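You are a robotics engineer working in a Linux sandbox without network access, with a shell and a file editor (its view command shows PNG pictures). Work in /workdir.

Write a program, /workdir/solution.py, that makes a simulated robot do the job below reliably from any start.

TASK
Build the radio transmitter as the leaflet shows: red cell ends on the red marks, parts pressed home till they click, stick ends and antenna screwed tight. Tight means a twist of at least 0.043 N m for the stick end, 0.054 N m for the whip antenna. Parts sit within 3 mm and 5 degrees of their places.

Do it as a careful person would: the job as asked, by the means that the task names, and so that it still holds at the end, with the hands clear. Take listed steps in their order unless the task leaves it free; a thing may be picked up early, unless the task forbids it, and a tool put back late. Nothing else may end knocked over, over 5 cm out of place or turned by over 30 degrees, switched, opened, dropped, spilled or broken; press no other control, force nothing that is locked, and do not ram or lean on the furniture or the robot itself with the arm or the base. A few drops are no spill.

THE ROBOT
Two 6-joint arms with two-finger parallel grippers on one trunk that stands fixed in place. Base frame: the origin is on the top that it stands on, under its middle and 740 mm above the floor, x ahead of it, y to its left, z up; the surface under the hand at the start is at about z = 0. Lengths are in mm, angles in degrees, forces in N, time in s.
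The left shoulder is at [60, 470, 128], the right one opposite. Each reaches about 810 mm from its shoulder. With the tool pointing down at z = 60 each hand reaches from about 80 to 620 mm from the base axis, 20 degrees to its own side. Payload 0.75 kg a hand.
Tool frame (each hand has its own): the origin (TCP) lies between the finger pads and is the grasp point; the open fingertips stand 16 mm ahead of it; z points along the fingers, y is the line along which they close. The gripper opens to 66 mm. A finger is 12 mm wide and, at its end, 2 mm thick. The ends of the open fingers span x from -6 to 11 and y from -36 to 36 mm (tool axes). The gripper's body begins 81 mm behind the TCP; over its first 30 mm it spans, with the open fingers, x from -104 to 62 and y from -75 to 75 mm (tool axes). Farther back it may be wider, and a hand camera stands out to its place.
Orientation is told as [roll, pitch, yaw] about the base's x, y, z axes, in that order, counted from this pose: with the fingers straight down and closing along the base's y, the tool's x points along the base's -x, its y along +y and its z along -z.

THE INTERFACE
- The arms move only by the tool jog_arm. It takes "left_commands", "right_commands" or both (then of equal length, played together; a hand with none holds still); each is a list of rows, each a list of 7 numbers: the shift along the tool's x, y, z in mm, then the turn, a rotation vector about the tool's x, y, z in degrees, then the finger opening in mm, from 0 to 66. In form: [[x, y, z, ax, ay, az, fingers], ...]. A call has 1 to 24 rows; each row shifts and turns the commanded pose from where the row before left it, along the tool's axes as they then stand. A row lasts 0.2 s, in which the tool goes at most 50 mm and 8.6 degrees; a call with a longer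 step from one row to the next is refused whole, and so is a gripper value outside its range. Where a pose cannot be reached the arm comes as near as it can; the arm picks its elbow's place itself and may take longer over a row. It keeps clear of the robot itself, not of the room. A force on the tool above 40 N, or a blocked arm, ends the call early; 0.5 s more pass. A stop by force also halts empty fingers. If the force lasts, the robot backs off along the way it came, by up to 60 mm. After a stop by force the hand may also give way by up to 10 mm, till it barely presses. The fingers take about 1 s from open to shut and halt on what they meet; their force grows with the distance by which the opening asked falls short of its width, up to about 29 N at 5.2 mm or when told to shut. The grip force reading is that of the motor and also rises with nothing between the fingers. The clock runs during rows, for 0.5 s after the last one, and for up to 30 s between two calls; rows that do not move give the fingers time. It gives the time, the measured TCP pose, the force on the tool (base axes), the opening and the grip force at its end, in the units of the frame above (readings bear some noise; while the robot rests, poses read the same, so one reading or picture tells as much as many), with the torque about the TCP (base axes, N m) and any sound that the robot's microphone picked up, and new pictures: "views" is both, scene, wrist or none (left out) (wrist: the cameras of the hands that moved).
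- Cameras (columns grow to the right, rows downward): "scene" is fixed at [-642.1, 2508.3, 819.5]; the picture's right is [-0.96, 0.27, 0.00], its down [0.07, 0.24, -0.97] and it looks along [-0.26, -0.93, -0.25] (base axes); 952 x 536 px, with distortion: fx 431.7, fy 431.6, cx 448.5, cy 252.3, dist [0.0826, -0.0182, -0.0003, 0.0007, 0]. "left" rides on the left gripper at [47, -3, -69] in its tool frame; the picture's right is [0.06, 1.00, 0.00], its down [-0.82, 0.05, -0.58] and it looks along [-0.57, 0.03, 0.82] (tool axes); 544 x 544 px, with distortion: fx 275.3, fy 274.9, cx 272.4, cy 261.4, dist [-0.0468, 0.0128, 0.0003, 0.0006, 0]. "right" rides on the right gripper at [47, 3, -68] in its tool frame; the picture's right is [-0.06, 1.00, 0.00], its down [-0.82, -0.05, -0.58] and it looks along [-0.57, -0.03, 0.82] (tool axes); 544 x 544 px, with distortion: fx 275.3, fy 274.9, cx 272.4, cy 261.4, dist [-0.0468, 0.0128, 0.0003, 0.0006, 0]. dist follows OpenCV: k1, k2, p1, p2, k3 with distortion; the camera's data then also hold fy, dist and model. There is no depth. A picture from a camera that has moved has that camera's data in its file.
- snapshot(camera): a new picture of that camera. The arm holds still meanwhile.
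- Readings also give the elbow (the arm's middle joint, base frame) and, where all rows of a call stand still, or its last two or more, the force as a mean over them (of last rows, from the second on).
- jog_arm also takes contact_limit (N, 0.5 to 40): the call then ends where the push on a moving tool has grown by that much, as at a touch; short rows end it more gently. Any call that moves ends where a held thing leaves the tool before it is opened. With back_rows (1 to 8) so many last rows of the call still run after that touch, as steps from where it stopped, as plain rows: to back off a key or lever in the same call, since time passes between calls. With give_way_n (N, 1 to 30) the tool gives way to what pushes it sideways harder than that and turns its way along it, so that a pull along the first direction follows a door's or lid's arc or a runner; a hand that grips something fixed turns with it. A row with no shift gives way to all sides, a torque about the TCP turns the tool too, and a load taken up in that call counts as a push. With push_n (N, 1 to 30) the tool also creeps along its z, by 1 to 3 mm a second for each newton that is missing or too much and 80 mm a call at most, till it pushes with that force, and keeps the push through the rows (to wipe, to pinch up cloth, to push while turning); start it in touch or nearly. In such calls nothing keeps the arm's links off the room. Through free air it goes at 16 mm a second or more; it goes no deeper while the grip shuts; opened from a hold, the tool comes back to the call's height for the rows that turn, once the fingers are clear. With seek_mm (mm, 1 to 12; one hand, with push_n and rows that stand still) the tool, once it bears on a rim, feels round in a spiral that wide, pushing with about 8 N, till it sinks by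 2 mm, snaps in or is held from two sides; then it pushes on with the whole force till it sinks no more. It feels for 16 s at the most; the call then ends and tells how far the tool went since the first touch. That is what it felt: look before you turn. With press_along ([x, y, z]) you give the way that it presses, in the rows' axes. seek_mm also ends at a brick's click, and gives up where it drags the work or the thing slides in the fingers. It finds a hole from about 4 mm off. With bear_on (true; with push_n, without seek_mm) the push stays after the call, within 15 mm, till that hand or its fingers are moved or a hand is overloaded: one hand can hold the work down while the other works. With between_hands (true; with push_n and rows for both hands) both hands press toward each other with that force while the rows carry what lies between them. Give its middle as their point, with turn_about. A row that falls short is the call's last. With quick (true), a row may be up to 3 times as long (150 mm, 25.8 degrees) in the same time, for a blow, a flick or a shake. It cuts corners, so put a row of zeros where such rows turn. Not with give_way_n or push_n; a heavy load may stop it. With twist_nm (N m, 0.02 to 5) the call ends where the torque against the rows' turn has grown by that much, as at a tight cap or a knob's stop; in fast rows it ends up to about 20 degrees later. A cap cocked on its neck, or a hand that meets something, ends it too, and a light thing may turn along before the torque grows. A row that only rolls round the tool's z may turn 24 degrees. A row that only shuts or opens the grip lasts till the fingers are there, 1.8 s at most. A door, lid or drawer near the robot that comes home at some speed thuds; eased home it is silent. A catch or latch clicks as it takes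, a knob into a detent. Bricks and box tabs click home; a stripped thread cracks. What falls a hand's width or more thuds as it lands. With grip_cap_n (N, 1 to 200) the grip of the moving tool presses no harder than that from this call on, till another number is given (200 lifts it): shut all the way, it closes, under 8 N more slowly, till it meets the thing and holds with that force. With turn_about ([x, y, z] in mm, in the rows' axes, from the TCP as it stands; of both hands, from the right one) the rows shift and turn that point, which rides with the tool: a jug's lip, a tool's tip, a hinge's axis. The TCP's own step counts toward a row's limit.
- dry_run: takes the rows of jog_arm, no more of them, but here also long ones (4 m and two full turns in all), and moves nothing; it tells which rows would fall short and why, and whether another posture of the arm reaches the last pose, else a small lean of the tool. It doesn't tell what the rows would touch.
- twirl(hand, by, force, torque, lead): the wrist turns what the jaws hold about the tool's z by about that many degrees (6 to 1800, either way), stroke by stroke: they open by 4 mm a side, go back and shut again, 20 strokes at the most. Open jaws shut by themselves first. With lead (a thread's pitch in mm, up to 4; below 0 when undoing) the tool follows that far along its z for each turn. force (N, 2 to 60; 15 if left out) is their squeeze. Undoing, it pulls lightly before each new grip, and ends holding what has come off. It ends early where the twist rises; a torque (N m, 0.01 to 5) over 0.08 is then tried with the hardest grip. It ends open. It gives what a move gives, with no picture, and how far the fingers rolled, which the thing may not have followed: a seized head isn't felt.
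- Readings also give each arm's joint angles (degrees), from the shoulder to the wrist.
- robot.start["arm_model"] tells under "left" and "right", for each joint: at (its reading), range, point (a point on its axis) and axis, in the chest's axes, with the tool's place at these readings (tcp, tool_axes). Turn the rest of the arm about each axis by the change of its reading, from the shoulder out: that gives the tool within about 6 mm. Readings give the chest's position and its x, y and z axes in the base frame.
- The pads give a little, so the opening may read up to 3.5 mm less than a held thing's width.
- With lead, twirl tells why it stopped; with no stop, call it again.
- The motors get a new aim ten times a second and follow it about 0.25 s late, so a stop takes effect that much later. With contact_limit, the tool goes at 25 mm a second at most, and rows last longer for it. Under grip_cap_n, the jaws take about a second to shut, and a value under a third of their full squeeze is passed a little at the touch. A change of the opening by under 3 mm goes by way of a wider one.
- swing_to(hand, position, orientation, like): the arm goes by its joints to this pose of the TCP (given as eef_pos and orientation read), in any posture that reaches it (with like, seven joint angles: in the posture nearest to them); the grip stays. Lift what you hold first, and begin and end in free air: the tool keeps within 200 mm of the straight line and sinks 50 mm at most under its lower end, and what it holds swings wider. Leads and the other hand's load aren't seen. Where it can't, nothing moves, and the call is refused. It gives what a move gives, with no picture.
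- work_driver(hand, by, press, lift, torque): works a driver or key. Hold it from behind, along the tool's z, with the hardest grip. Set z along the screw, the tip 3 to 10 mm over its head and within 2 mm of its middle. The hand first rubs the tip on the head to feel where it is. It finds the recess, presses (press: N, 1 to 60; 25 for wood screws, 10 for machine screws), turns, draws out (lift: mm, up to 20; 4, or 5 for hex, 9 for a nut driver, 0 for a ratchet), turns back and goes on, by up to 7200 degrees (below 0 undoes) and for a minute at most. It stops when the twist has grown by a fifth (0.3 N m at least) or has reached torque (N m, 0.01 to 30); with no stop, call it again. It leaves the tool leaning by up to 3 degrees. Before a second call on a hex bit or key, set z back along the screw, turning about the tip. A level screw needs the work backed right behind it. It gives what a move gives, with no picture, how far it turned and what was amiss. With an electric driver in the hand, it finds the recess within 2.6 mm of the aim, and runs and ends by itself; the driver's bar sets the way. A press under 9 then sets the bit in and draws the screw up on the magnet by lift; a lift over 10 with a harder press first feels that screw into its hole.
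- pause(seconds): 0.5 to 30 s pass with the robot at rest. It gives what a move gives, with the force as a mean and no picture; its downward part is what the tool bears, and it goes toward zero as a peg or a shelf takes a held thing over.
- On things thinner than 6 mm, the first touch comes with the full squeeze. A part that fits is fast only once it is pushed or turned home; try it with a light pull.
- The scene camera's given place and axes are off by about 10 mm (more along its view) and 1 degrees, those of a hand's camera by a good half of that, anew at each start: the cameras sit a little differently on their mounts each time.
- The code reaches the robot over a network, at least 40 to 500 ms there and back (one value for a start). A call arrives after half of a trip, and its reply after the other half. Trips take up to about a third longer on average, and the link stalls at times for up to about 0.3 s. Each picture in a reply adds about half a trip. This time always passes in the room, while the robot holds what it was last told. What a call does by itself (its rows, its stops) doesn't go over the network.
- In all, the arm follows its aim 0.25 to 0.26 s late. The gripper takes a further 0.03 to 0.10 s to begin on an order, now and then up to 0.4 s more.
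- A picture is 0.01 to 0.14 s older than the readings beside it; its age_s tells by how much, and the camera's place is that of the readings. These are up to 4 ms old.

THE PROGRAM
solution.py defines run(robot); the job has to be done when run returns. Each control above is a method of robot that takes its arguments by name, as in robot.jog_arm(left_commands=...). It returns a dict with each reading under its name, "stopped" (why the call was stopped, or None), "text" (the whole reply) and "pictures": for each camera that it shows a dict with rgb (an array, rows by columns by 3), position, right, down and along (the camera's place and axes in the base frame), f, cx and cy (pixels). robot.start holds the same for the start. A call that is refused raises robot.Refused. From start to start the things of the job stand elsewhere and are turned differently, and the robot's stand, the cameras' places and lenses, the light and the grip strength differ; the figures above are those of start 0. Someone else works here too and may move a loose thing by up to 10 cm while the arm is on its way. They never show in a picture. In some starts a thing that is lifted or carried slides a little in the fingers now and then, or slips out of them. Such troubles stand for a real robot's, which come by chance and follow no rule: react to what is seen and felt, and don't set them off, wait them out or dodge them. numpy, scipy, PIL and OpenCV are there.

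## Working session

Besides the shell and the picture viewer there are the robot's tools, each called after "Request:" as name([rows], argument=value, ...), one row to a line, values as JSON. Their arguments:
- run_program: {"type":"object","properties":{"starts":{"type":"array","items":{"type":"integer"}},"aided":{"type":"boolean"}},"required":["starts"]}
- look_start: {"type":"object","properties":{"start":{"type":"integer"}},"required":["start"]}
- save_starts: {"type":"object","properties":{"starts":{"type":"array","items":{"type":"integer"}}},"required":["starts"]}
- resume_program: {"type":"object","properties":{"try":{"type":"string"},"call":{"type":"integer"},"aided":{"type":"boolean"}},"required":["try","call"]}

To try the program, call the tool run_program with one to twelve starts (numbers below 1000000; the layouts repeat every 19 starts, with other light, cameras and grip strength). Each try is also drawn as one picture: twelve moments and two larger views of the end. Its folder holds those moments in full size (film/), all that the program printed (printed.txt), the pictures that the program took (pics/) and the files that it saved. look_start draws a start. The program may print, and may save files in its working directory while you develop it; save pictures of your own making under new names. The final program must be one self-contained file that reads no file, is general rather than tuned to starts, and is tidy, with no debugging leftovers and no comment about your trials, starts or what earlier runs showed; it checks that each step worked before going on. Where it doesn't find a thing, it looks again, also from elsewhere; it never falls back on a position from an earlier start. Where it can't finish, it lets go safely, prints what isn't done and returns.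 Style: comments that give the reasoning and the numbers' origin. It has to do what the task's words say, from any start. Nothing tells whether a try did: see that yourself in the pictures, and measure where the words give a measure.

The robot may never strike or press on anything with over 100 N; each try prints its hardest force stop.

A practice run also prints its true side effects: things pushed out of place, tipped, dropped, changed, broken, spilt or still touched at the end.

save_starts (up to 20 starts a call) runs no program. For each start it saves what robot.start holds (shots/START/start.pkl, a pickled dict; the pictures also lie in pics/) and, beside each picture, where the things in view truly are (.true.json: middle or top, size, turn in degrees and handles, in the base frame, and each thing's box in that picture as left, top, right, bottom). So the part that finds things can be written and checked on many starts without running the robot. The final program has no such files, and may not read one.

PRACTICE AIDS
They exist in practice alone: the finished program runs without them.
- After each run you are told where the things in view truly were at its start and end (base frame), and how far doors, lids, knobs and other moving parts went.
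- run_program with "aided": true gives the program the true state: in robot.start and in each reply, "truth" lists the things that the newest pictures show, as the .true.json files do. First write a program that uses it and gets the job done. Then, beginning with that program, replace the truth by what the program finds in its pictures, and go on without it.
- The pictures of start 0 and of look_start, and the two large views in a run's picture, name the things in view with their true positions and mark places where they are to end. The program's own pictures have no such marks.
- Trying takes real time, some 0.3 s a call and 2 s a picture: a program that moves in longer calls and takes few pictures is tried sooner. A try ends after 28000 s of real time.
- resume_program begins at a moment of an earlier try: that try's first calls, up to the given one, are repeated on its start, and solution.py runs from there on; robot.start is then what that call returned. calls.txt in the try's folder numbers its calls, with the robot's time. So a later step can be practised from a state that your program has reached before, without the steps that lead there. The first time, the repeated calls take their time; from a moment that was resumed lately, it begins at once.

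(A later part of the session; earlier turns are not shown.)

```bash
cd /workdir; cat src/c_shapes.py src/d_chain.py
```

```text
# ---------------------------------------------------------------- the kit
# Sizes were measured in close pictures of the kit.  A part's origin is the middle of its
# underside.  The case's x runs along its long side, its y toward the row of the antenna.

FLOOR, TIER, DECK = 20.0, 20.4, 30.0  # heights of the pocket floors, the cell tier, the white deck


def case_shape():
    shape = Shape(2.0)
    shape.patch(0, 28.5, DECK, 94, 44.5, LIGHT)
    shape.patch(0, 12, DECK, 22.4, 17.4, DARK)  # the screen's pocket and its gold contact
    shape.patch(0, 12, 20.7, 9.4, 1.7, LIGHT)
    for sign in (-1, 1):
        shape.patch(sign * 56, 16, DECK, 20.4, 20.4, DARK)  # a gimbal's pocket and contact
        shape.patch(sign * 56, 16, 20.7, 9.4, 1.7, LIGHT)
        shape.patch(sign * 78, 59, DECK, 8.4, 7.4, DARK)  # a button's pocket
        shape.patch(sign * 40 + 15, -42, TIER, 6.15, 8.15, RED)  # a cell's red mark
        shape.box((sign * 22.4, sign * 35.6), (-16, 73), (FLOOR, DECK))
        shape.box((sign * 76.4, sign * 94), (-16, 51), (FLOOR, DECK))
        shape.box((sign * 73, sign * 77), (-53.2, -30.8), (TIER, 33.5))
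    shape.box((-94, 94), (-16, -5.4), (FLOOR, DECK))
    shape.box((-69, 69), (36.4, 73), (FLOOR, DECK))
    shape.box((-7, 7), (-53.2, -30.8), (TIER, 33.5))
    return shape


def block_shape(half_x, half_y, height, tint, spacing=1.0):
    shape = Shape(spacing)
    shape.box((-half_x, half_x), (-half_y, half_y), (0, height), tint)
    return shape


def turned_shape(heights, radii, tint, rims=(True, True)):
    shape = Shape(0.7)
    shape.cone(Z * heights[0], Z * heights[1], radii, tint, rims)
    return shape


def screen_shape():
    shape = block_shape(21.75, 16.8, 20.1, DARK)
    shape.patch(0, 3.2, 20.5, 18.6, 10.65, LIGHT)
    for x, tint in ((-12.4, RED), (0, LIGHT), (12.4, LIGHT)):
        shape.patch(x, -12.15, 20.5, 3.6, 2.65, tint)
    return shape


def button_shape():
    shape = block_shape(7.7, 6.75, 20.2, GREEN, 0.7)
    shape.cone(Z * 20.2, Z * 26.2, 3.2, DARK, rims=(False, True))
    shape.ring(Z * 22.8, 5.0, -GREEN)
    return shape


def gimbal_shape():
    shape = block_shape(19.9, 19.9, 21, DARK)
    shape.cone(Z * 21, Z * 25.3, 11)
    shape.ring(Z * 25.3, 11, LIGHT)
    shape.cone(Z * 28, Z * 36, 4, ANY, rims=(False, False))
    shape.cone(Z * 36, Z * 46, 2, ANY, rims=(False, False))
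    return shape


def bezel_shape():
    shape = block_shape(25.75, 25.75, 16.3, BLUE)
    shape.ring(Z * 16.3, 15.95, -BLUE)
    return shape


def cell_shape():
    shape, axis = Shape(), Z * 8.8
    shape.cone(axis - 32 * X, axis + 20.3 * X, 8.8, PURPLE, rims=(True, False))
    shape.cone(axis + 20.3 * X, axis + 31.5 * X, 8.8, RED, rims=(False, True))
    shape.band(axis + 20.3 * X, 8.8, unit([0.4, 0, -1]), X)
    return shape


@dataclass(eq=False)
class Kind:
    name: str
    shape: Shape
    size: tuple  # length, width and height of its body
    symmetry: int  # the turn after which it looks the same; 0 if it is round
    grip: float  # the fingertips' height over its underside: they must clear the case
    sites: list  # where its middle belongs on the case
    rim: float  # the height of its underside where it lands if it is set down beside its place
    seat: float  # the height of its underside when it is home
    stem: float = 0.0  # the height of a knob or stick that stands on its body
    twist: float = 0.0  # N m that count as tight, if it is screwed on

    @property
    def top(self):
        return max(self.size[2], self.stem)


def pair(x, y):
    return [(-x, y), (x, y)]


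SCREEN = Kind("screen", screen_shape(), (44, 34, 21), 360, 13, [(0, 12)], DECK, FLOOR)
BUTTON = Kind("button", button_shape(), (16, 14, 20), 180, 13, pair(78, 59), DECK, FLOOR, stem=27)
WHEEL = Kind("wheel", turned_shape((0, 14.4), 8.45, YELLOW), (17, 17, 15), 0, 4, pair(42, 59), 40, DECK)
CELL = Kind("cell", cell_shape(), (65, 17.5, 17.5), 360, 3.5, pair(40, -42), 33.5, TIER)
COVER = Kind("cover", block_shape(80.8, 14.5, 21.1, DARK, 1.5), (161, 29, 22), 180, 10, [(0, -42)], 38, TIER)
GIMBAL = Kind("gimbal", gimbal_shape(), (40, 40, 21), 90, 13, pair(56, 16), DECK, FLOOR, stem=46)
BEZEL = Kind("bezel", bezel_shape(), (52, 52, 16), 90, 5, pair(56, 16), 41, DECK)
END = Kind("stick end", turned_shape((0, 14.7), 6.85, RED), (14, 14, 15), 0, 4, pair(56, 16), 66, 56, twist=0.043)
ANTENNA = Kind("antenna", turned_shape((16, 85), (6.3, 4.1), DARK, (False, True)), (13, 13, 85), 0, 20,
               [(0, 59)], 39, DECK, twist=0.054)
LEAFLET = [SCREEN, BUTTON, WHEEL, CELL, COVER, GIMBAL, BEZEL, END, ANTENNA]  # its steps, in order
CASE = case_shape()


# ---------------------------------------------------------------- the gripper

OPEN = 66.0
TIP = 16.0  # the fingertips stand this far ahead of the TCP
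PAD_MIDDLE = 2.5  # along the tool's x, near the tips


def finger_lines(width):
    """For each finger: its upper outline and its lower inner edge, both from the tip backward."""
    lines = np.array([[(8.0, 2.1, 16), (16.25, 19.8, -25)], [(-1.0, -0.25, 16), (-16.05, 3.95, -25)]])
    return [(sign, (lines + Y * width / 2) * (1, sign, 1)) for sign in (-1, 1)]


def finger_shape(width):
    shape = Shape(1.5)
    for sign, (upper, lower) in finger_lines(width):
        up, down, tip = upper[1] - upper[0], lower[1] - lower[0], np.array([3.5, sign * (width / 2 - 0.2), 14.9])
        shape.line(upper[0] + 0.06 * up, upper[0] + 0.7 * up, -X - Z, DARK, (X, X))
        shape.line(lower[0] + 0.03 * down, lower[0] + 1.2 * down, sign * Y, DARK, (X, X))
        shape.line(tip + 4.5 * X, tip - 4.5 * X, sign * Y, DARK, (X, X))
    return shape


def mask_fingers(picture, tool, width):
    """Mark what the fingers and their brackets cover; the tool's pose is in the camera's frame."""
    covered = np.zeros_like(picture.free)
    for sign, lines in finger_lines(width):
        outer, inner = (picture.project(apply(tool, np.linspace(a, a + 1.6 * (b - a), 30))) for a, b in lines)
        # The brackets spread sideways from 40 px below the tips.
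        shoulder = outer[outer[:, 1] < outer[0, 1] + 40]
        border = picture.centre[0] + sign * 1000
        polygon = np.r_[shoulder, [(border, shoulder[-1, 1]), (border, 1500), (inner[-1, 0], 1500)], inner[::-1]]
        cv2.fillPoly(covered, [polygon.round().astype(np.int32)], 1)
    picture.free = 1 - cv2.dilate(covered, np.ones((7, 7)))


@lru_cache
def gripper_points(opening):
    """Points on the outside of the fingers, the camera and the gripper's body, in the tool's frame."""
    back = np.array([0, 4, 9, 15, 22, 30, 41, 55, 70, 85])[:, None, None]
    edges = np.array([(-1.4, 0, TIP), (-1.4, 2, TIP), (3.4, 2, TIP), (8.2, 2, TIP), (8.2, 0, TIP)])
    flare = np.array([(-0.36, 0, -1), (-0.36, 0.43, -1), (0, 0.43, -1), (0.2, 0.43, -1), (0.2, 0, -1)])
    finger = (edges + back * flare).reshape(-1, 3) + Y * opening / 2
    camera = (47, 0, -55) + grid((X, 15, 15), (Y, 24, 12))
    body = (-21, 0, -81) + grid((X, 83, 13.8), (Y, 75, 15))
    return np.r_[finger, finger * (1, -1, 1), camera, body]


# ---------------------------------------------------------------- kinematics

JOINTS = [0, 1, 3, 4, 5, 6]  # of the seven angles read; the third is a placeholder
# How far the true arm may differ from its readings: six joint offsets, shift and tilt of the
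# shoulder, sag of each joint under the arm's weight, shift and turn of the camera on its mount.
OFFSETS, SHOULDER, SAG, MOUNT = slice(0, 6), slice(6, 12), slice(12, 18), slice(18, 24)
ERROR_SPREAD = np.array([1, 0.8, 0.8, 2.5, 2.5, 3, 1.5, 1.5, 1.5, 0.5, 0.5, 0.01,
                         0.01, 0.3, 0.3, 0.3, 0.3, 0.01, 5, 5, 12, 0.6, 0.6, 0.6])


class Chain:
    """One arm's kinematics: as the motors tell them, and as they truly are."""

    def __init__(self, start, side):
        model, chest = start["arm_model"][side], np.array(start["chest position"])
        self.home = np.array(model["at"])[JOINTS]
        self.ranges = np.array(model["range"])[JOINTS]
        self.points = np.array(model["point"])[JOINTS] + chest
        self.axes = unit(np.array(model["axis"])[JOINTS])
        self.tool_at_home = frame(Rotation.from_matrix(np.array(model["tool_axes"]).T).as_matrix(),
                                  np.array(model["tcp"]) + chest)
        self.shoulder = self.points[1]
        self.given_mount = inverse(read_pose(start, side)) @ Picture(start["pictures"][side]).read_pose
        self.errors = np.zeros(len(ERROR_SPREAD))

    def links(self, joints):
        """The tool's pose and each joint's point and axis, by the motors."""
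        moved, points, axes = np.eye(4), [], []
        for point, axis, angle in zip(self.points, self.axes, joints - self.home):
            points.append(apply(moved, point))
            axes.append(moved[:3, :3] @ axis)
            rotation = turn(axis * angle)
            moved = moved @ frame(rotation, point - rotation @ point)
        return moved @ self.tool_at_home, np.array(points), np.array(axes)

    def told(self, joints):
        return self.links(joints)[0]

    def levers(self, joints):
        """The weight's pull on each joint, about 1 with the link held out level."""
        tool, points, axes = self.links(joints)
        hand = apply(tool, (30, 0, -90))
        return (np.cross(hand - points, -Z) * axes).sum(1) / (600, 600, 300, 100, 100, 100)

    def bent(self, joints):
        return joints + self.errors[OFFSETS] + self.errors[SAG] * self.levers(joints)

    def true(self, joints):
        stand = frame(place=self.shoulder) @ step(self.errors[SHOULDER]) @ frame(place=-self.shoulder)
        return stand @ self.told(self.bent(joints))

    def mount(self):
        return self.given_mount @ step(self.errors[MOUNT])

    def camera_slopes(self, joints):
        """How the camera moves, in its own axes, with each of the errors."""
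        tool, points, axes = self.links(self.bent(joints))
        camera = tool @ self.mount()
        place = camera[:3, 3]
        by_joint = np.c_[np.radians(np.cross(axes, place - points)), axes]
        by_stand = np.r_[np.eye(3, 6), np.c_[np.radians(np.cross(np.eye(3), place - self.shoulder)), np.eye(3)]]
        moves = np.r_[by_joint, by_stand, by_joint * self.levers(joints)[:, None]]
        return np.r_[moves @ np.kron(np.eye(2), camera[:3, :3]), np.eye(6)].T

    def solve(self, target, joints, forward):
        """Joint angles near the given ones that bring the tool to the target, or None."""
        for _ in range(25):
            tool, (_, points, axes) = forward(joints), self.links(joints)
            miss = np.r_[target[:3, 3] - tool[:3, 3], turn_vector(target[:3, :3] @ tool[:3, :3].T)]
            if np.abs(miss).max() < 0.01:
                return joints
            slopes = np.c_[np.radians(np.cross(axes, tool[:3, 3] - points)), axes].T
            change = np.linalg.solve(slopes.T @ slopes + 1e-3 * np.eye(6), slopes.T @ miss)
            joints = joints + change * min(1, 30 / np.abs(change).max())
        return None


def read_pose(reply, side):
    rotation = Rotation.from_euler("xyz", reply[side + "_orientation"], degrees=True).as_matrix()
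    return frame(rotation @ FINGERS_DOWN, reply[side + "_eef_pos"])


def carry(pose):
    """The matrix that takes a small step in a pose's axes to the same step in its parent's."""
    rotation = pose[:3, :3]
    lever = np.radians(np.cross(pose[:3, 3], rotation.T).T)
    return np.block([[rotation, lever], [np.zeros((3, 3)), rotation]])


def loosened(information, shifts, turns):
    """Information about a pose after further errors of these sizes are added."""
    slack = np.linalg.inv(spread(shifts, turns))
    return information @ np.linalg.inv(np.eye(6) + slack @ information)


def calibrate(sights, fingers, case):
    """Fit the arms' errors and the case's pose to all sights of the case and of the fingers.

    A sight is (chain, joints, fit of the case); fingers holds a fit of them for each chain.
    Returns the case's pose and, for each sight, how badly it agrees.
    """
    chains, size = list(fingers), len(ERROR_SPREAD)
    for _ in range(5):
        errors = np.concatenate([chain.errors for chain in chains] + [np.zeros(3)])
        normal = np.diag(np.r_[np.tile(ERROR_SPREAD, len(chains)), 100, 100, 100] ** -2.0)
        pull, disagreement = -normal @ errors, []
        for chain, joints, fit in [(chain, None, fingers[chain]) for chain in chains] + sights:
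            slopes, own = np.zeros((6, len(errors))), chains.index(chain) * size + np.arange(size)
            if joints is None:
                expected, information = inverse(chain.mount()), loosened(fit.information, 0.15, 0.1)
                slopes[:, own[MOUNT]] = -carry(inverse(expected))
            else:
                expected = inverse(chain.true(joints) @ chain.mount()) @ case
                information = loosened(fit.information, 0.35, 0.1)  # what the arm model leaves out
                slopes[:, own] = -carry(inverse(expected)) @ chain.camera_slopes(joints)
                slopes[[0, 1, 5], [-3, -2, -1]] = 1
            miss = gap(expected, fit.pose)
            disagreement.append(np.sqrt(miss @ information @ miss / 6))
            normal += slopes.T @ information @ slopes
            pull += slopes.T @ information @ miss
        change = np.linalg.solve(normal, pull)
        for chain, part in zip(chains, change[:-3].reshape(len(chains), size)):
            chain.errors = chain.errors + part
        case = case @ level(*change[-3:-1], yaw=change[-1])
    return case, np.array(disagreement[len(chains):])
```

```bash
cd /workdir; cat src/e_arm.py src/f_survey.py src/g_table.py src/h_plan.py
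```

```text
# ---------------------------------------------------------------- one arm

REACH = 598.0  # from shoulder to wrist; the arm is stretched at 606
# By how much each joint comes to rest short of its command, going down and going up in angle.
FIRST_LAG = np.array([[-0.15, -1.3, -0.35, -0.17, -0.3, -0.17], [0.15, 0.6, 0.4, 0.17, 0.3, 0.17]])
STILL = np.array([0.02, 0.03, 0.04, 0.06, 0.06, 0.15])  # joint errors worth about 0.2 mm at the tool
STIFFNESS = np.array([0.75, 4.63, 3.96, 1.37, 0.65, 0.18])  # N m per degree, from the joints' give under load
HOLD = np.zeros(6)  # a row that stands still


class Trouble(Exception):
    """A step did not work out; whoever asked for it may try it another way."""


class Arm:
    """Moves one arm to true poses, in spite of its friction, and takes its pictures."""

    def __init__(self, robot, side):
        self.robot, self.side, self.chain = robot, side, Chain(robot.start, side)
        self.wrist_in_tool = apply(inverse(self.chain.tool_at_home), self.chain.points[4])
        self.opening = OPEN
        self.aim = None  # the commanded joint angles, where they are known
        self.lag = FIRST_LAG.copy()
        self.rising = np.zeros(6, int)
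        self.sounds = ""  # all that was heard since this was last emptied
        self.take(robot.start)

    def take(self, reply):
        """Note a reply.  The pose is read ten times finer than the joints, so they come from it."""
        self.reply, self.width = reply, reply[self.side + "_width"]
        self.sounds += str(reply.get("heard") or "")
        rough = np.array(reply[self.side + "_joint angles"])[JOINTS]
        fine = self.chain.solve(read_pose(reply, self.side), rough, self.chain.told)
        self.joints = rough if fine is None else fine
        self.pose = self.chain.true(self.joints)
        return reply

    def stretch(self, pose):
        return np.linalg.norm(apply(pose, self.wrist_in_tool) - self.chain.shoulder)

    def bearing(self, pose):
        """The compass direction from the shoulder to the wrist."""
        x, y, _ = apply(pose, self.wrist_in_tool) - self.chain.shoulder
        return np.degrees(np.arctan2(y, x))

    def roll(self, pose):
        """Roughly the last joint's angle at a pose."""
        return wrapped(yaw_of(pose @ frame(FINGERS_DOWN)) - self.bearing(pose)) * np.sign(self.chain.axes[5, 2])

    def pulled_in(self, pose, stretch=REACH - 8):
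        """The pose, moved toward the shoulder over the table as far as the reach requires."""
        x, y, z = apply(pose, self.wrist_in_tool) - self.chain.shoulder
        excess = np.hypot(x, y) - np.sqrt(max(stretch ** 2 - z ** 2, 0))
        return shifted(pose, -unit((x, y, 0)) * max(excess, 0))

    def posture(self, pose):
        """The elbow-up joint angles for a pose, or None if it is out of reach."""
        if self.stretch(pose) > REACH:
            return None
        seed = np.array([self.bearing(pose) * self.chain.axes[0, 2], 20, 70, 0, 80, self.roll(pose)])
        joints = self.chain.solve(pose, seed, self.chain.true)
        low, high = self.chain.ranges.T
        return None if joints is None or (joints < low + 3).any() or (joints > high - 3).any() else joints

    def jog(self, steps, **options):
        rows = [[*map(float, change), float(self.opening)] for change in steps]
        return self.take(self.robot.jog_arm(**{self.side + "_commands": rows}, **options))

    def regain_aim(self):
        """Seeking and twirling leave the command somewhere unknown; a swing sets it anew."""
        self.aim = self.joints + self.lag[self.rising, range(6)]
        told = self.chain.told(self.aim)
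        angles = Rotation.from_matrix(told[:3, :3] @ FINGERS_DOWN).as_euler("xyz", degrees=True)
        self.take(self.robot.swing_to(hand=self.side, position=told[:3, 3].tolist(), orientation=angles.tolist(),
                                      like=np.insert(self.aim, 2, 0).tolist()))

    def follow(self, aims, rest, views="none"):
        """Command joint angles one after the other, as rows within the limits of a row."""
        steps, last = [], self.chain.told(self.aim)
        for pose in map(self.chain.told, aims):
            change = gap(last, pose)
            parts = int(max(np.linalg.norm(change[:3]) / 49, np.linalg.norm(change[3:]) / 8.4)) + 1
            poses = [last @ step(change * k / parts) for k in range(parts + 1)]
            steps += [gap(a, b) for a, b in zip(poses, poses[1:])]
            last = pose
        steps += [HOLD] * rest
        self.aim = None
        for first in range(0, len(steps), 24):
            reply = self.jog(steps[first:first + 24], views=views if first + 24 >= len(steps) else "none")
            if reply["stopped"] or "out of reach" in reply["text"]:
                raise Trouble(f"the {self.side} arm was stopped: {reply['stopped']}")
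        self.aim = aims[-1]

    def path(self, targets, paces):
        """Joint angles along straight lines through the targets, a row apart."""
        path, start = [], self.joints
        for target, pace in zip(targets, np.broadcast_to(paces, len(targets))):
            end = self.posture(target)
            if end is None:
                raise Trouble("a pose is out of reach")
            origin, swing = self.chain.true(start), end - start
            turning = np.linalg.norm(gap(origin, self.chain.true(start + swing / 10))[3:]) * 10
            run = target[:3, 3] - origin[:3, 3]
            count = int(max(np.linalg.norm(run) / pace, turning / 6.5)) + 1
            for share in np.arange(1, count) / count:
                between = frame(self.chain.true(start + share * swing)[:3, :3], origin[:3, 3] + share * run)
                joints = self.chain.solve(between, start + share * swing, self.chain.true)
                path.append(start + share * swing if joints is None else joints)
            path.append(end)
            start = end
        return path

    def move(self, *targets, pace=40, rest=3, views="none", free=True):
        """Go through the targets, at mm a row.  Each joint is commanded past its goal by its lag.

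        The lags are learnt from each move through free air.  Three rows of rest let the arm settle.
        """
        if self.aim is None:
            self.regain_aim()
        aims, goal, turned_at = [self.aim], self.joints.copy(), self.joints.copy()
        for joints in self.path(targets, pace):
            moving = np.abs(joints - goal) > STILL
            rising = np.where(moving, joints > goal, self.rising).astype(int)
            turned_at = np.where(rising != self.rising, goal, turned_at)
            goal, self.rising = np.where(moving, joints, goal), rising
            aims.append(np.where(moving, goal + self.lag[rising, range(6)], aims[-1]))
        self.follow(aims[1:], rest, views)
        if free and rest >= 3:
            # A joint that has moved shows its lag; one that has stuck shows that it is larger still.
            lag = self.lag[self.rising, range(6)]
            seen = np.clip(self.aim - self.joints, *(FIRST_LAG[self.rising, range(6)] + [[-1.2], [1.2]]))
            self.lag[self.rising, range(6)] = lag + 0.8 * (seen - lag) * (np.abs(goal - turned_at) > STILL)

    def miss(self, target):
        """How far the fingertips are from where they should be: sideways, in height, in angle."""
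        offset = apply(self.pose, Z * TIP) - apply(target, Z * TIP)
        return np.hypot(*offset[:2]), abs(offset[2]), np.linalg.norm(gap(self.pose, target)[3:])

    def settle(self, target, within, tries=3):
        """Go to a pose nearby, and correct until the readings agree with it."""
        for _ in range(tries):
            if np.less(self.miss(target), within).all():
                return
            self.move(target, pace=8)

    def bear(self, force, point, rest=3):
        """Press straight down at a point: each joint is commanded to give its share of the load.

        A deeper command along a straight line would push sideways too, as the arm gives unevenly.
        """
        if self.aim is None:
            self.regain_aim()
        _, points, axes = self.chain.links(self.chain.bent(self.joints))
        torques = np.cross(axes, point - points) @ (-Z * force) / 1000
        self.follow(np.linspace(self.aim, self.joints + self.lag.mean(0) + torques / STIFFNESS, 4)[1:], rest)

    def grip(self, opening):
        self.opening = min(opening, OPEN)
        self.jog([HOLD])

    def picture(self):
        """The picture that came with the last reply, with the camera's true pose."""
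        picture = Picture(self.reply["pictures"][self.side])
        picture.camera = self.pose @ self.chain.mount()
        mask_fingers(picture, inverse(self.chain.mount()), self.width)
        return picture

    def look(self, *targets, **options):
        if targets:
            self.move(*targets, views="wrist", **options)
        else:
            self.jog([HOLD], views="wrist")
        return self.picture()


def find_fingers(chain, views):
    """Where the tool is in its camera's frame, from pictures of the fingers at several openings."""
    expected, prior = inverse(chain.given_mount), spread(15, 0.7)
    for picture, _ in views:
        picture.free[:] = 1
    picture, width = views[0]
    shifts = grid((X, 14, 2), (Y, 14, 2), (Z, 33, 3))
    result = Fit(search_edges(picture, finger_shape(width), [expected], shifts, 6)[0])
    for reaches in ((12, 8, 5), (5, 3), (2, 2)):
        result = Fit(result.pose)
        for picture, width in views:
            centre = result.pose if result.votes else frame(expected[:3, :3], result.pose[:3, 3])
            fit = fit_edges(picture, finger_shape(width), result.pose, prior + result.information, centre, reaches)
            result = Fit(fit.pose, result.support + fit.support / len(views), result.votes + fit.votes,
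                         result.information + fit.information)
    return result


class Clutter:
    def room(self, point): return 100
    def risk(self, points): return 0


# ---------------------------------------------------------------- what lies where

# The robot's own parts on the table, as blocks: x, y, yaw, half length, half width, height.
STAND = [(0, 0, 0, 58, 58, 48), (0, 0, 0, 36, 36, 400), (60, 470, 0, 85, 85, 180), (60, -470, 0, 85, 85, 180)]


@dataclass(eq=False)
class Part:
    kind: Kind
    pose: np.ndarray  # in the base frame; in the case's once it is fitted
    votes: float = 0.0  # how well it has been seen

    def blocks(self, parent=np.eye(4)):
        pose, (length, width, height) = parent @ self.pose, self.kind.size
        x, y, z = pose[:3, 3]
        return [(x, y, yaw_of(pose), length / 2, width / 2, z + height), (x, y, 0, 4, 4, z + self.kind.top)]


def clearance(points, blocks):
    """The least distance of some points from some blocks; below 0 if one is inside."""
    x, y, yaw, half_x, half_y, top = np.transpose(blocks)
    east, north = points[:, :1] - x, points[:, 1:2] - y
    cosine, sine = np.cos(np.radians(yaw)), np.sin(np.radians(yaw))
    out = np.stack([np.abs(east * cosine + north * sine) - half_x, np.abs(north * cosine - east * sine) - half_y,
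                    points[:, 2:] - top])
    return (np.linalg.norm(np.maximum(out, 0), axis=0) + np.minimum(out.max(0), 0)).min()


class Table:
    """The case, the parts on it, the parts still loose and whatever else is in the way."""

    def __init__(self):
        self.case = None
        self.loose, self.fitted = [], []
        self.clutter = Clutter()

    def assembly(self):
        """The case's shape with the parts that are on it."""
        shape = Shape(CASE.spacing).add(CASE, np.eye(4))
        for part in self.fitted:
            shape.add(part.kind.shape, part.pose)
        return shape

    def blocks(self, without=None, on_case=False):
        """All that the hand must keep clear of; on the case, only what stands above its deck."""
        blocks = STAND + [block for part in self.loose if part is not without for block in part.blocks()]
        blocks += [block for part in self.fitted if part is not without for block in part.blocks(self.case)]
        if not on_case:
            blocks.append((*apply(self.case, 6 * Y)[:2], yaw_of(self.case), 95, 68, 40))
        return np.array(blocks)

    def room(self, point, without=None):
        """The radius of the bare table round a point."""
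        return min(clearance(np.array([[*point[:2], 0]]), self.blocks(without)), self.clutter.room(point))


# ---------------------------------------------------------------- choosing arm and grasp

LEANS = (0, 10, -10, 20, -20, 30, -30)  # about the fingers' line of closing; 30 degrees add 100 mm of reach
TWIRL_LEANS = (0, 4, -4, 8, -8)  # a part is twirled about the tool's axis, so this can hardly lean
PLAY = 5.0  # between each open finger and the part
RELAY_COST = 9.0  # of setting a part down for a second grasp: as much as leaning 30 degrees


@dataclass
class Grasp:
    kind: Kind
    arm: Arm
    yaw: float  # of the tool, in the part's frame
    lean: float

    @property
    def width(self):
        return self.kind.size[1 if self.yaw % 180 == 0 else 0]

    @property
    def tool(self):
        """The tool's pose in the part's frame.  Round parts lie on the tool's axis, to be turned."""
        lowest_corner = 5 * abs(np.sin(np.radians(self.lean)))
        tips = self.kind.grip + lowest_corner
        tool = upright(0, 0, tips + TIP, self.yaw) @ frame(place=-X * PAD_MIDDLE * bool(self.kind.symmetry))
        return leaned(tool, Z * (tips + 3), tool[:3, 1], self.lean)


@dataclass
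class Plan:
    cost: float
    grasp: Grasp
    goal: np.ndarray  # the part's pose there: in the case's frame, or in the base frame for a relay
    relay: bool = False


def grasps(kind, arm, leans=LEANS):
    every = [Grasp(kind, arm, yaw, lean) for lean in leans for yaw in range(0, 360, 90 if kind.symmetry else 30)]
    return [grasp for grasp in every if grasp.width + 2 * PLAY <= OPEN]


def strain(grasp, pose, rise, blocks, clutter):
    """How awkward it is to hold a part at a pose, coming from so far above; infinite if it cannot be."""
    arm, tool = grasp.arm, pose @ grasp.tool
    stretch, roll = max(arm.stretch(tool), arm.stretch(shifted(tool, Z * rise))), abs(arm.roll(tool))
    if not 200 < stretch < REACH - 3 or roll > 160:
        return np.inf
    points = apply(tool, gripper_points(grasp.width + 2 * PLAY))
    free = clearance(points, blocks)
    if free < -3:
        return np.inf
    return (max(stretch - 565, 0) / 25) ** 2 + (roll / 150) ** 4 + (max(7 - free, 0) / 2.5) ** 2 + clutter.risk(points)


def possible(grasp, pose, rise):
    return all(grasp.arm.posture(shifted(pose @ grasp.tool, Z * z)) is not None for z in (0, rise))


class Planner:
    """Finds the easiest way of a part to a site, directly or by way of a bare spot on the table."""

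    def __init__(self, table, arms, part, site):
        self.table, self.arms, self.part, self.kind = table, arms, part, part.kind
        self.around, self.on_case = table.blocks(part), table.blocks(part, on_case=True)
        self.goals = [level(*site, self.kind.seat, yaw) for yaw in range(0, 360, self.kind.symmetry or 30)]
        self.lift = self.kind.top - self.kind.grip + 6  # the fingers come down from over the part's top
        self.rise = self.kind.rim - self.kind.seat + 4  # and the part from over its site's rim
        self.ends = {}

    def end(self, grasp):
        """The cheapest way to stand at the site with a grasp."""
        key = grasp.arm, grasp.yaw % (self.kind.symmetry or 30), grasp.lean
        if key not in self.ends:
            options = [(strain(grasp, self.table.case @ goal, self.rise, self.on_case, self.table.clutter), goal)
                       for goal in self.goals]
            self.ends[key] = grasp.yaw, sorted(options, key=lambda option: option[0])
        yaw, options = self.ends[key]
        for cost, goal in options:
            if cost < np.inf and possible(grasp, self.table.case @ goal @ level(0, 0, 0, yaw - grasp.yaw), self.rise):
                return cost, goal @ level(0, 0, 0, yaw - grasp.yaw)
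        return np.inf, None

    def starts(self, pose, leans=LEANS):
        """The grasps for the part at a pose, with their costs, the cheapest first."""
        options = [(strain(grasp, pose, self.lift, self.around, self.table.clutter), grasp)
                   for arm in self.arms for grasp in grasps(self.kind, arm, leans)]
        return sorted([option for option in options if option[0] < np.inf], key=lambda option: option[0])

    def direct(self, pose):
        """Leaning costs most here: it is harder to press and to see; what is twirled must not lean."""
        best = Plan(np.inf, None, None)
        for cost, grasp in sorted(((cost + (grasp.lean / (2.5 if self.kind.twist else 10)) ** 2, grasp) for cost, grasp in
                                   self.starts(pose, TWIRL_LEANS if self.kind.twist else LEANS)), key=lambda o: o[0]):
            if cost >= best.cost:
                break
            more, goal = self.end(grasp)
            if cost + more < best.cost and possible(grasp, pose, self.lift):
                best = Plan(cost + more, grasp, goal)
        return best

    def spots(self, arms):
        """A few bare spots that are within easy reach of the arms."""
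        radius = np.hypot(*self.kind.size[:2]) / 2
        ranked = []
        for spot in (300, 0, 0) + grid((X, 180, 15), (Y, 330, 15)):
            reach = max(np.linalg.norm((spot - arm.chain.shoulder)[:2]) for arm in arms)
            if reach < 640:
                spare = self.table.room(spot, self.part) - radius
                way = np.linalg.norm(spot - self.part.pose[:3, 3])
                if spare > 10:
                    ranked.append((max(reach - 530, 0) / 15 + max(40 - spare, 0) / 5 + way / 200, spot))
        chosen = []
        for _, spot in sorted(ranked, key=lambda entry: entry[0]):
            if len(chosen) < 3 and all(np.linalg.norm(spot - other) > 50 for other in chosen):
                chosen.append(spot)
        return chosen

    def relay(self):
        best = Plan(np.inf, None, None)
        firsts = sorted(((cost + abs(grasp.lean) / 15, grasp) for cost, grasp in self.starts(self.part.pose)),
                        key=lambda option: option[0])
        firsts = list(islice(((cost, grasp) for cost, grasp in firsts if possible(grasp, self.part.pose, self.lift)), 3))
        last = min(self.arms, key=lambda arm: distance(self.table.case @ self.goals[0], frame(place=arm.chain.shoulder)))
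        for spot in self.spots([firsts[0][1].arm, last]) if firsts else []:
            for yaw in range(0, 360, 30) if self.kind.symmetry else [0]:
                onward = self.direct(level(*spot, yaw))
                for (cost, grasp), turned in product(firsts, [0] if self.kind.symmetry else range(0, 360, 30)):
                    pose = level(*spot, yaw + turned)
                    cost += RELAY_COST + onward.cost + strain(grasp, pose, self.lift, self.around, self.table.clutter)
                    if cost < best.cost and possible(grasp, pose, self.lift):
                        best = Plan(cost, grasp, pose, relay=True)
        return best

    def best(self):
        direct = self.direct(self.part.pose)
        return direct if direct.cost <= RELAY_COST + 1 else min(direct, self.relay(), key=lambda plan: plan.cost)
```

```bash
cd /workdir; cat src/j_job.py; cat dev/x1.py dev/x3.py dev/x4.py dev/x5.py; cat dev/lg.sh; cat dev/see.py
```

```text
# ---------------------------------------------------------------- handling a part

CRUISE = 100.0  # fingertips and loads travel this high: over the antenna (90 mm), the tallest thing near


def travel(arm, target, load=None, **options):
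    """Straight up, across above everything, and down to the target."""
    def aloft(pose):
        lowest = (pose @ load.pose)[2, 3] if load else apply(pose, Z * TIP)[2]
        return arm.pulled_in(shifted(pose, Z * max(CRUISE - lowest, 0)))

    arm.move(aloft(arm.pose), aloft(target), target, pace=(30, 45, 25), **options)


def refit(picture, shape, expected, prior, shifts):
    """Find a shape near where it is expected; the shifts to try are in its own axes."""
    found = search_edges(picture, shape, [expected], shifts @ expected[:3, :3].T, 3)
    return fit_edges(picture, shape, found[0], prior) if found else Fit(expected)


class Load:
    """A part between the fingers."""

    def __init__(self, grasp, part):
        self.grasp, self.part, self.kind, self.arm = grasp, part, grasp.kind, grasp.arm
        # The pads centre the part and square it; only along them does it stay where it stood.
        ideal, standing = inverse(grasp.tool), inverse(self.arm.pose) @ part.pose
        self.pose = shifted(ideal, (standing - ideal)[:3, 3] * (1, 0, 1))  # in the tool's frame

    @property
    def place(self):
        return self.arm.pose @ self.pose

    def check(self):
        if not -4.5 < self.arm.width - self.grasp.width < 3:
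            raise Trouble(f"the {self.kind.name} is not in the fingers")

    def see(self, picture):
        """Measure how the part sits in the fingers; it may have slid."""
        self.check()
        tool, axes = inverse(self.arm.chain.mount()), inverse(self.pose)
        fit = fit_edges(picture, self.kind.shape, tool @ self.pose, spread((1.2, 0.6, 1.2), (1, 3, 1), axes),
                        reaches=(4, 2.5, 2))
        if fit.support < 0.5:
            trials = [tool @ leaned(self.pose, Z * 12, Y, angle) for angle in (0, -5, 5, -10, 10, -20, 20)]
            shifts = grid((tool[:3, 0], 6, 1), (tool[:3, 2], 9, 1.5))
            for start in search_edges(picture, self.kind.shape, trials, shifts, 3, 2):
                other = fit_edges(picture, self.kind.shape, start, spread((3, 0.6, 3), (1, 5, 1), axes))
                fit = other if other.support > fit.support + 0.12 else fit
        keep('held', self.arm.side, self.kind.name, fit.pose, self.arm.chain.mount(), self.arm.width)  # DEV
        say('   held', fit.support, fit.votes, 'change', gap(self.pose, inverse(tool) @ fit.pose), 'vs ideal', gap(inverse(self.grasp.tool), inverse(tool) @ fit.pose), 'w', self.arm.width)  # DEV
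        if fit.support > 0.3:
            self.pose = inverse(tool) @ fit.pose

    def tool_for(self, place):
        return place @ inverse(self.pose)

    def lower(self, base, floor, stride=5.0):
        """Go down over a pose until the part stops or is at the floor; tell its height then.

        The force reading is too rough for a touch, but the arm is soft: a stride that is blocked
        presses with no more than some 2 N for each mm.
        """
        while True:
            before = gap(base, self.place)[2]
            wanted = max(before - stride, floor - 1.5)
            self.arm.move(self.tool_for(base @ level(0, 0, wanted)), pace=3, free=False)
            height = gap(base, self.place)[2]
            say('   lower to', wanted, gap(base, self.place), 'F', np.array(self.arm.reply[self.arm.side + '_contact_force']))  # DEV
            if before - height < 0.4 * (before - wanted) or height < floor + 0.7:
                return height

    def press(self, force):
        self.arm.bear(force, apply(self.place, Z * self.kind.grip))

    def release(self):
        """Take the load off the arm, so that it does not jump, open and rise clear of the part."""
        self.press(0)
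        self.arm.grip(self.grasp.width + 2 * PLAY)


class Fitting:
    """A load on its way into its place on the case."""

    def __init__(self, job, load, goal):
        self.job, self.load, self.goal = job, load, goal
        self.arm, self.kind = load.arm, load.kind
        self.site = job.table.case @ self.below()

    def below(self):
        return shifted(self.goal, -Z * self.kind.seat)

    def offset(self):
        return gap(self.site, self.load.place)

    def over(self, height):
        return self.load.tool_for(self.site @ level(0, 0, self.kind.rim + height))

    def see(self):
        """Part and case are measured in one picture, so the arm's errors drop out between them."""
        picture = self.arm.picture()
        self.load.see(picture)
        self.site = self.job.see_case(picture, self.load) @ self.below()
        say('  seen offset', self.offset())  # DEV

    def line_up(self):
        for height in (4, 3.5, 3):
            self.arm.move(self.over(height), pace=6, views="wrist")
            self.see()
            offset = self.offset()
            if np.hypot(*offset[:2]) < 0.8 and abs(offset[5]) * self.kind.size[0] < 30:
                return

    def enter(self):
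        travel(self.arm, self.arm.pulled_in(self.over(18)), self.load, views="wrist")
        self.see()
        middle = (self.kind.rim + self.kind.seat) / 2
        for attempt in range(3):
            self.line_up()
            self.arm.move(self.over(2.5), self.over(-2.5), pace=2.5, free=False)
            say('   peck', self.offset())  # DEV
            if self.load.lower(self.site, self.kind.seat) < middle + 1:
                say('  ENTERED', self.kind.name, attempt)  # DEV
                return
            self.arm.look(); self.see()  # DEV
            self.arm.move(self.over(9), pace=6, free=False, rest=1)
        say('  SEEK', self.kind.name)  # DEV
        self.line_up()
        self.arm.jog([HOLD] * 3, push_n=10, seek_mm=4, press_along=(self.arm.pose[:3, :3].T @ -Z).tolist())
        self.arm.aim = None
        say('   after seek', self.offset())  # DEV

    def press_home(self):
        for force in (8, 16, 24, 31):
            if "snap" in self.arm.sounds:
                break
            self.load.press(force)
            say('   press', force, self.offset(), 'F', np.array(self.arm.reply[self.arm.side + '_contact_force']), self.arm.sounds)  # DEV
        return "snap" in self.arm.sounds


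class Job:
    def __init__(self, robot):
        self.arms = [Arm(robot, side) for side in ("left", "right")]
        self.table = Table()

    def park(self, arm):
        side = np.sign(arm.chain.shoulder[1])
        rest = upright(270, side * 370, 200, -side * 25)
        if distance(arm.pose, rest) > 20:
            travel(arm, rest, rest=0)

    def call_up(self, arm):
        """One arm works at a time; the other waits at its own side."""
        for other in self.arms:
            if other is not arm:
                self.park(other)

    def see_case(self, picture, load=None):
        """The case's pose as this picture shows it, with the arm's present error in it."""
        shape, case = self.table.assembly(), self.table.case
        if load:
            shape.add(load.kind.shape, inverse(case) @ load.place, edges=False)
        fit = refit(picture, shape, inverse(picture.camera) @ case, spread((5, 5, 1), (0.1, 0.1, 2)),
                    grid((X, 7, 1), (Y, 7, 1)))
        seen = picture.camera @ fit.pose
        keep('case', None, [(p.kind.name, p.pose) for p in self.table.fitted], fit.pose, None, None)  # DEV
        say('   case', fit.support, fit.votes, gap(case, seen), 'sd', np.sqrt(np.diag(np.linalg.inv(fit.information + spread((5, 5, 1), (0.1, 0.1, 2)))))[[0, 1, 2, 5]])  # DEV
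        self.table.case = level(*seen[:2, 3], 0, yaw_of(seen))
        return seen

    def see_part(self, picture, part):
        tilt = 4 if part.kind is CELL else 0.3
        fit = refit(picture, part.kind.shape, inverse(picture.camera) @ part.pose,
                    spread((5, 5, 1 + tilt), (0.3, tilt, 5 if part.kind.symmetry else 0.1)), grid((X, 10, 1), (Y, 10, 1)))
        keep('pick', None, part.kind.name, fit.pose, None, None)  # DEV
        say('   part', fit.support, fit.votes, gap(part.pose, picture.camera @ fit.pose))  # DEV
        part.pose = picture.camera @ fit.pose

    def pick(self, part, grasp):
        arm, lift = grasp.arm, part.kind.top - part.kind.grip + 6

        def over(height):
            return shifted(part.pose @ grasp.tool, Z * height)

        self.call_up(arm)
        arm.opening = grasp.width + 2 * PLAY
        travel(arm, arm.pulled_in(over(max(lift + 8, 40))), views="wrist")
        self.see_part(arm.picture(), part)
        arm.move(over(lift), pace=10)
        arm.settle(over(lift), (2, 4, 2))
        arm.move(over(3), pace=8)
        arm.move(over(0), pace=8)
        arm.settle(over(0), (1, 1, 1))
        say('   down', np.array(arm.miss(over(0))))  # DEV
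        arm.grip(0)
        load = Load(grasp, part)
        load.check()
        arm.move(over(lift), arm.pulled_in(over(lift + 25)), pace=(10, 20), views="wrist")
        load.see(arm.picture())
        return load

    def leave(self, load):
        """Let go and look back at the part from above."""
        arm, lift = load.arm, load.kind.top - load.kind.grip + 6
        load.release()
        arm.move(arm.pulled_in(shifted(arm.pose, Z * lift), REACH - 1), arm.pulled_in(shifted(arm.pose, Z * max(lift + 8, 40))),
                 pace=(8, 20), views="wrist")
        return arm.picture()

    def relay(self, load, goal):
        arm = load.arm
        travel(arm, arm.pulled_in(load.tool_for(shifted(goal, Z * 20))), load, views="wrist")
        load.see(arm.picture())
        arm.move(load.tool_for(shifted(goal, Z * 5)), pace=6)
        load.lower(goal, -4, stride=3.5)
        load.part.pose = level(*load.place[:2, 3], 0, yaw_of(load.place))
        self.see_part(self.leave(load), load.part)

    def inspect(self, picture, kind, goal):
        """Where a part is that should be at a goal on the case."""
        case = self.see_case(picture)
        shape = Shape(kind.shape.spacing).add(kind.shape, np.eye(4)).add(self.table.assembly(), inverse(goal), edges=False)
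        fit = refit(picture, shape, inverse(picture.camera) @ case @ goal,
                    spread((1.5, 1.5, 3), (2, 2, 2 if kind.symmetry else 0.1)), grid((X, 1, 1), (Y, 1, 1), (Z, 12, 1)))
        keep('left', None, kind.name, fit.pose, None, None)  # DEV
        say('  LEFT AT', kind.name, fit.support, fit.votes, gap(goal, inverse(case) @ picture.camera @ fit.pose))  # DEV
        return inverse(case) @ picture.camera @ fit.pose

    def fetch(self, kind, sites):
        """Bring a part of this kind into a hand that can set it on one of the sites."""
        while True:
            plan, part, site = min(((Planner(self.table, self.arms, part, site).best(), part, site)
                                    for part in self.table.loose if part.kind is kind for site in sites),
                                   key=lambda entry: entry[0].cost)
            say('PLAN', kind.name, part.pose[:2, 3], plan.grasp.arm.side, plan.grasp.yaw, plan.grasp.lean, plan.cost, 'relay' if plan.relay else '', plan.goal[:2, 3], yaw_of(plan.goal))  # DEV
            load = self.pick(part, plan.grasp)
            if not plan.relay:
                self.table.loose.remove(part)
                sites.remove(site)
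                return load, plan.goal
            self.relay(load, plan.goal)

    def install(self, kind, sites):
        load, goal = self.fetch(kind, sites)
        fitting = Fitting(self, load, goal)
        load.arm.sounds = ""
        fitting.enter()
        if kind.twist:
            return fitting  # DEV
        say('  SNAP' if fitting.press_home() else '  NO SNAP', kind.name)  # DEV
        self.inspect(self.leave(load), kind, goal)
        self.table.fitted.append(Part(kind, goal))


def run(robot):
    np.set_printoptions(precision=2,suppress=True,linewidth=170)
    robot=Proxy(robot);say=robot.say
    import json,glob
    truth={}
    for f in glob.glob(f'/workdir/shots/{START}/pics/*.true.json'):
        j=json.load(open(f));j=j if isinstance(j,list) else j.get('things',j)
        for t in j: truth[t['name'],tuple(t['centre'])]=t
    truth=list(truth.values())
    c=[t for t in truth if 'case' in t['name']][0];case=level(*c['centre'][:2],0,c['yaw'])
    arms={s:Arm(robot,s) for s in('left','right')};park={'left':upright(250,330,200,-40),'right':upright(250,-330,200,40)}
    fingers={};sights=[];C=case_shape()
    for s,a in arms.items():
        V=[(a.look(park[s]),a.width)]
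        for w in (40,15): a.grip(w);V.append((a.look(),a.width))
        f=fingers[a.chain]=find_fingers(a.chain,V);a.chain.errors[MOUNT]=gap(a.chain.given_mount,inverse(f.pose));say(s,'fingers',f.support,a.chain.errors[MOUNT]);a.grip(66)
    for s,a in arms.items():
        mid=apply(case,(0,6,30));b=a.bearing(upright(*mid,0));out=turn(Z*b)@X
        for dy,h,tl in((0,110,0),(80,90,0),(-80,90,0),(0,80,20),(150,100,5)):
            T=upright(*mid[:2],30+h,b+dy)@frame(place=(-10,0,0))
            while a.posture(leaned(T,mid,np.cross(out,Z),tl)) is None: tl+=3
            pic=a.look(leaned(T,mid,np.cross(out,Z),tl));E=inverse(pic.camera)@case
            if len([1 for x in sights if x[0] is a.chain])<2:
                trial=[frame(turn(Z*r))@E for r in(-6,-3,0,3,6)];best=search_edges(pic,C,trial,grid((X,40,4),(Y,40,4),(Z,15,15)),5)
            else: best=[E]
            f=max((fit_edges(pic,C,T,spread(30,6),reaches=(12,8,5,3,2)) for T in best),key=lambda f:f.votes)
            sights.append((a.chain,a.joints,f));case,dis=calibrate(sights,fingers,case);say(s,dy,tl,'support',f.support,f.votes,'pred',gap(E,f.pose),dis)
        a.move(park[s])
    for a in arms.values(): say(a.chain.errors)
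    say('case',case[:3,3],yaw_of(case))
    pickle.dump((robot.n,{s:(a.chain,a.lag,a.aim,a.rising) for s,a in arms.items()},case,truth),open('state.pkl','wb'))
    # settling trials
    rng=np.random.default_rng(0)
    for s,a in arms.items():
        for k in range(10):
            while 1:
                T=upright(rng.uniform(150,480),rng.uniform(-100,300)*(1 if s=='left' else -1),130,rng.uniform(-180,180))
                if a.posture(T) is not None and (a.stretch(T)>520 or k%3==0): break
            a.move(shifted(T,Z*40) if a.posture(shifted(T,Z*40)) is not None else T);o=[]
            for i in range(4): a.move(T,pace=15);o.append(np.array(a.miss(T)))
            T=shifted(T,-Z*12);a.move(T,pace=4);o.append(np.array(a.miss(T)))
            say(s,'%.0f'%a.stretch(T),*o)
        a.move(park[s])
import json,glob,traceback
NAMES={'screen module':'screen','button module':'button','stick gimbal':'gimbal','gimbal bezel':'bezel','trim wheel':'wheel','stick end':'stick end','round cell':'cell','battery cover':'cover','whip antenna':'antenna'}
def run(robot):
    robot=Proxy(robot,31);st=robot.start;robot.start=pickle.load(open('/workdir/shots/0/start.pkl','rb'));job=Job(robot);robot.start=st;n,A,case,truth=pickle.load(open('/workdir/runs/008_start0/state.pkl','rb'))
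    for a in job.arms: a.chain,a.lag,a.aim,a.rising=A[a.side];a.take(robot.start)
    job.table.case=case;K={k.name:k for k in LEAFLET};c=[t for t in truth if 'case' in t['name']][0];off=apply(case,6*Y)[:2]-c['centre'][:2]
    for x in truth+[dict(name='stick gimbal',centre=[171,247],yaw=12)]:
        if x['name'] in NAMES: job.table.loose.append(Part(K[NAMES[x['name']]],level(*(x['centre'][:2]+off),5*('ant' in x['name']),x['yaw'])))
    try:
      for kind in LEAFLET:
        sites=list(kind.sites)
        while sites:
            f=job.install(kind,sites);robot.save((job,f))
            if f: return
    except Exception: say(traceback.format_exc())
import traceback
def run(robot):
    robot,(job,f)=resume(robot,'015',322);a=f.arm;load=f.load
    try:
        load.press(3);say('pressed',f.offset())
        for k in range(8):
            r=a.take(robot.twirl(hand=a.side,by=720,force=20,torque=0.07,lead=1.0));a.aim=None
            say('twirl',f.offset(),'w',a.width,'t',r['clock'],{k:v for k,v in r.items() if k not in('text','truth','pictures') and not k.startswith(('right','chest'))})
            if 'twist' in str(r['stopped']) or 'tight' in r['text']: break
        a.opening=24;a.move(shifted(a.pose,Z*17),shifted(a.pose,Z*35),pace=8,views='wrist');job.inspect(a.picture(),END,f.goal);job.table.fitted.append(Part(END,f.goal));robot.save((job,None))
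        f=job.install(ANTENNA,[(0,59)]);robot.save((job,f))
    except Exception: say(traceback.format_exc())
def run(robot):
    robot=Proxy(robot);job=Job(robot);rng=np.random.default_rng(0);out=[]
    for a in job.arms:
        job.call_up(a);sg=np.sign(a.chain.shoulder[1])
        for r,b in((560,-40),(480,-55),(330,-60)):
            T=upright(60+r*np.cos(np.radians(b)),sg*(470+r*np.sin(np.radians(b))),125,rng.uniform(-90,90));a.move(a.pulled_in(shifted(T,Z*30)),T)
            for name,D,n in(('w1',np.array([0,0,0,1,1.2,1.2]),2),('w2',np.array([0,0,0,1.5,2,2]),3),('all',np.array([.7,-3,-1.5,1,1.5,1.2]),3)):
                for k in range(5):
                    aim=a.aim+rng.normal(0,.15,6)*(D!=0);q=a.joints
                    a.follow([aim+D,aim+D]+[aim+D*(1-(i+1)/n) for i in range(n)],3);out.append((a.side,r,name,aim-a.joints,a.joints-q))
            for k in range(3):
                q=a.joints;aim=a.aim+np.array([0,.5,0,0,0,0]);a.follow([(a.aim+aim)/2,aim],3);out.append((a.side,r,'j2',aim-a.joints,a.joints-q))
    pickle.dump(out,open('w.pkl','wb'))
#!/bin/bash
# compact log: lg.sh run [exclude-regex]
grep -v "STATE" /workdir/runs/$1*/log.txt | grep -v -E "${2:-   case|   down|   part|   held|\* jog}" | sed -E 's/change \[[^]]*\] vs ideal//; s/ +/ /g; s/\[ /[/g; s/^\[([0-9]+) [0-9]+s\]/\1/' | cut -c1-${3:-130}
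from core import *
import types;_m=types.ModuleType('prog');_m.__dict__.update(globals());sys.modules['prog']=_m
KINDS={k.name:k for k in LEAFLET}
def fits(run):
    out=[];f=open(run+'/fits.pkl','rb')
    try:
        while 1: out.append(pickle.load(f))
    except Exception: return out
def show(run,ns,crop=(0,400,0,544),scale=1.1,cols=3,dots=True):
    C={c[0]:c for c in calls(run)};F=fits(run);ims=[]
    for n in ns:
        side=[k for k in C[n][3]['pictures'] if k!='scene'][0];pic=Picture(C[n][3]['pictures'][side]);items=[]
        for m,tag,sd,what,T,mount,w in [f[:7] for f in F if f[0]==n and f[1] in('case','held','pick','left')]:
            if mount is not None: mask_fingers(pic,inverse(mount),w)
            if tag=='case':
                sh=Shape(2.).add(CASE,np.eye(4))
                for k,P in what: sh.add(KINDS[k].shape,P)
                for _,h in items: sh.add(_,inverse(T)@h,edges=False)
            else: sh=KINDS[what].shape
            items.append((sh,T))
        im=draw(pic,items if dots else [],3,mask=False);im=im[crop[0]*3:crop[1]*3,crop[2]*3:crop[3]*3];im=cv2.resize(im,None,fx=scale/3,fy=scale/3,interpolation=cv2.INTER_AREA);cv2.putText(im,str(n),(5,22),0,.8,(0,0,255),2);ims.append(im)
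    mont(ims,cols,'/workdir/tmp/a.png')
if __name__=='__main__':
    import argparse;p=argparse.ArgumentParser();p.add_argument('n',nargs='+',type=int);p.add_argument('-r',default=last());p.add_argument('-c',default='0,400,0,544');p.add_argument('-s',type=float,default=.8);p.add_argument('-k',type=int,default=3);p.add_argument('-p',action='store_true');a=p.parse_args()
    show(a.r if '/' in a.r else glob.glob('/workdir/runs/'+a.r+'*')[0],a.n,tuple(map(int,a.c.split(','))),a.s,a.k,not a.p)
```

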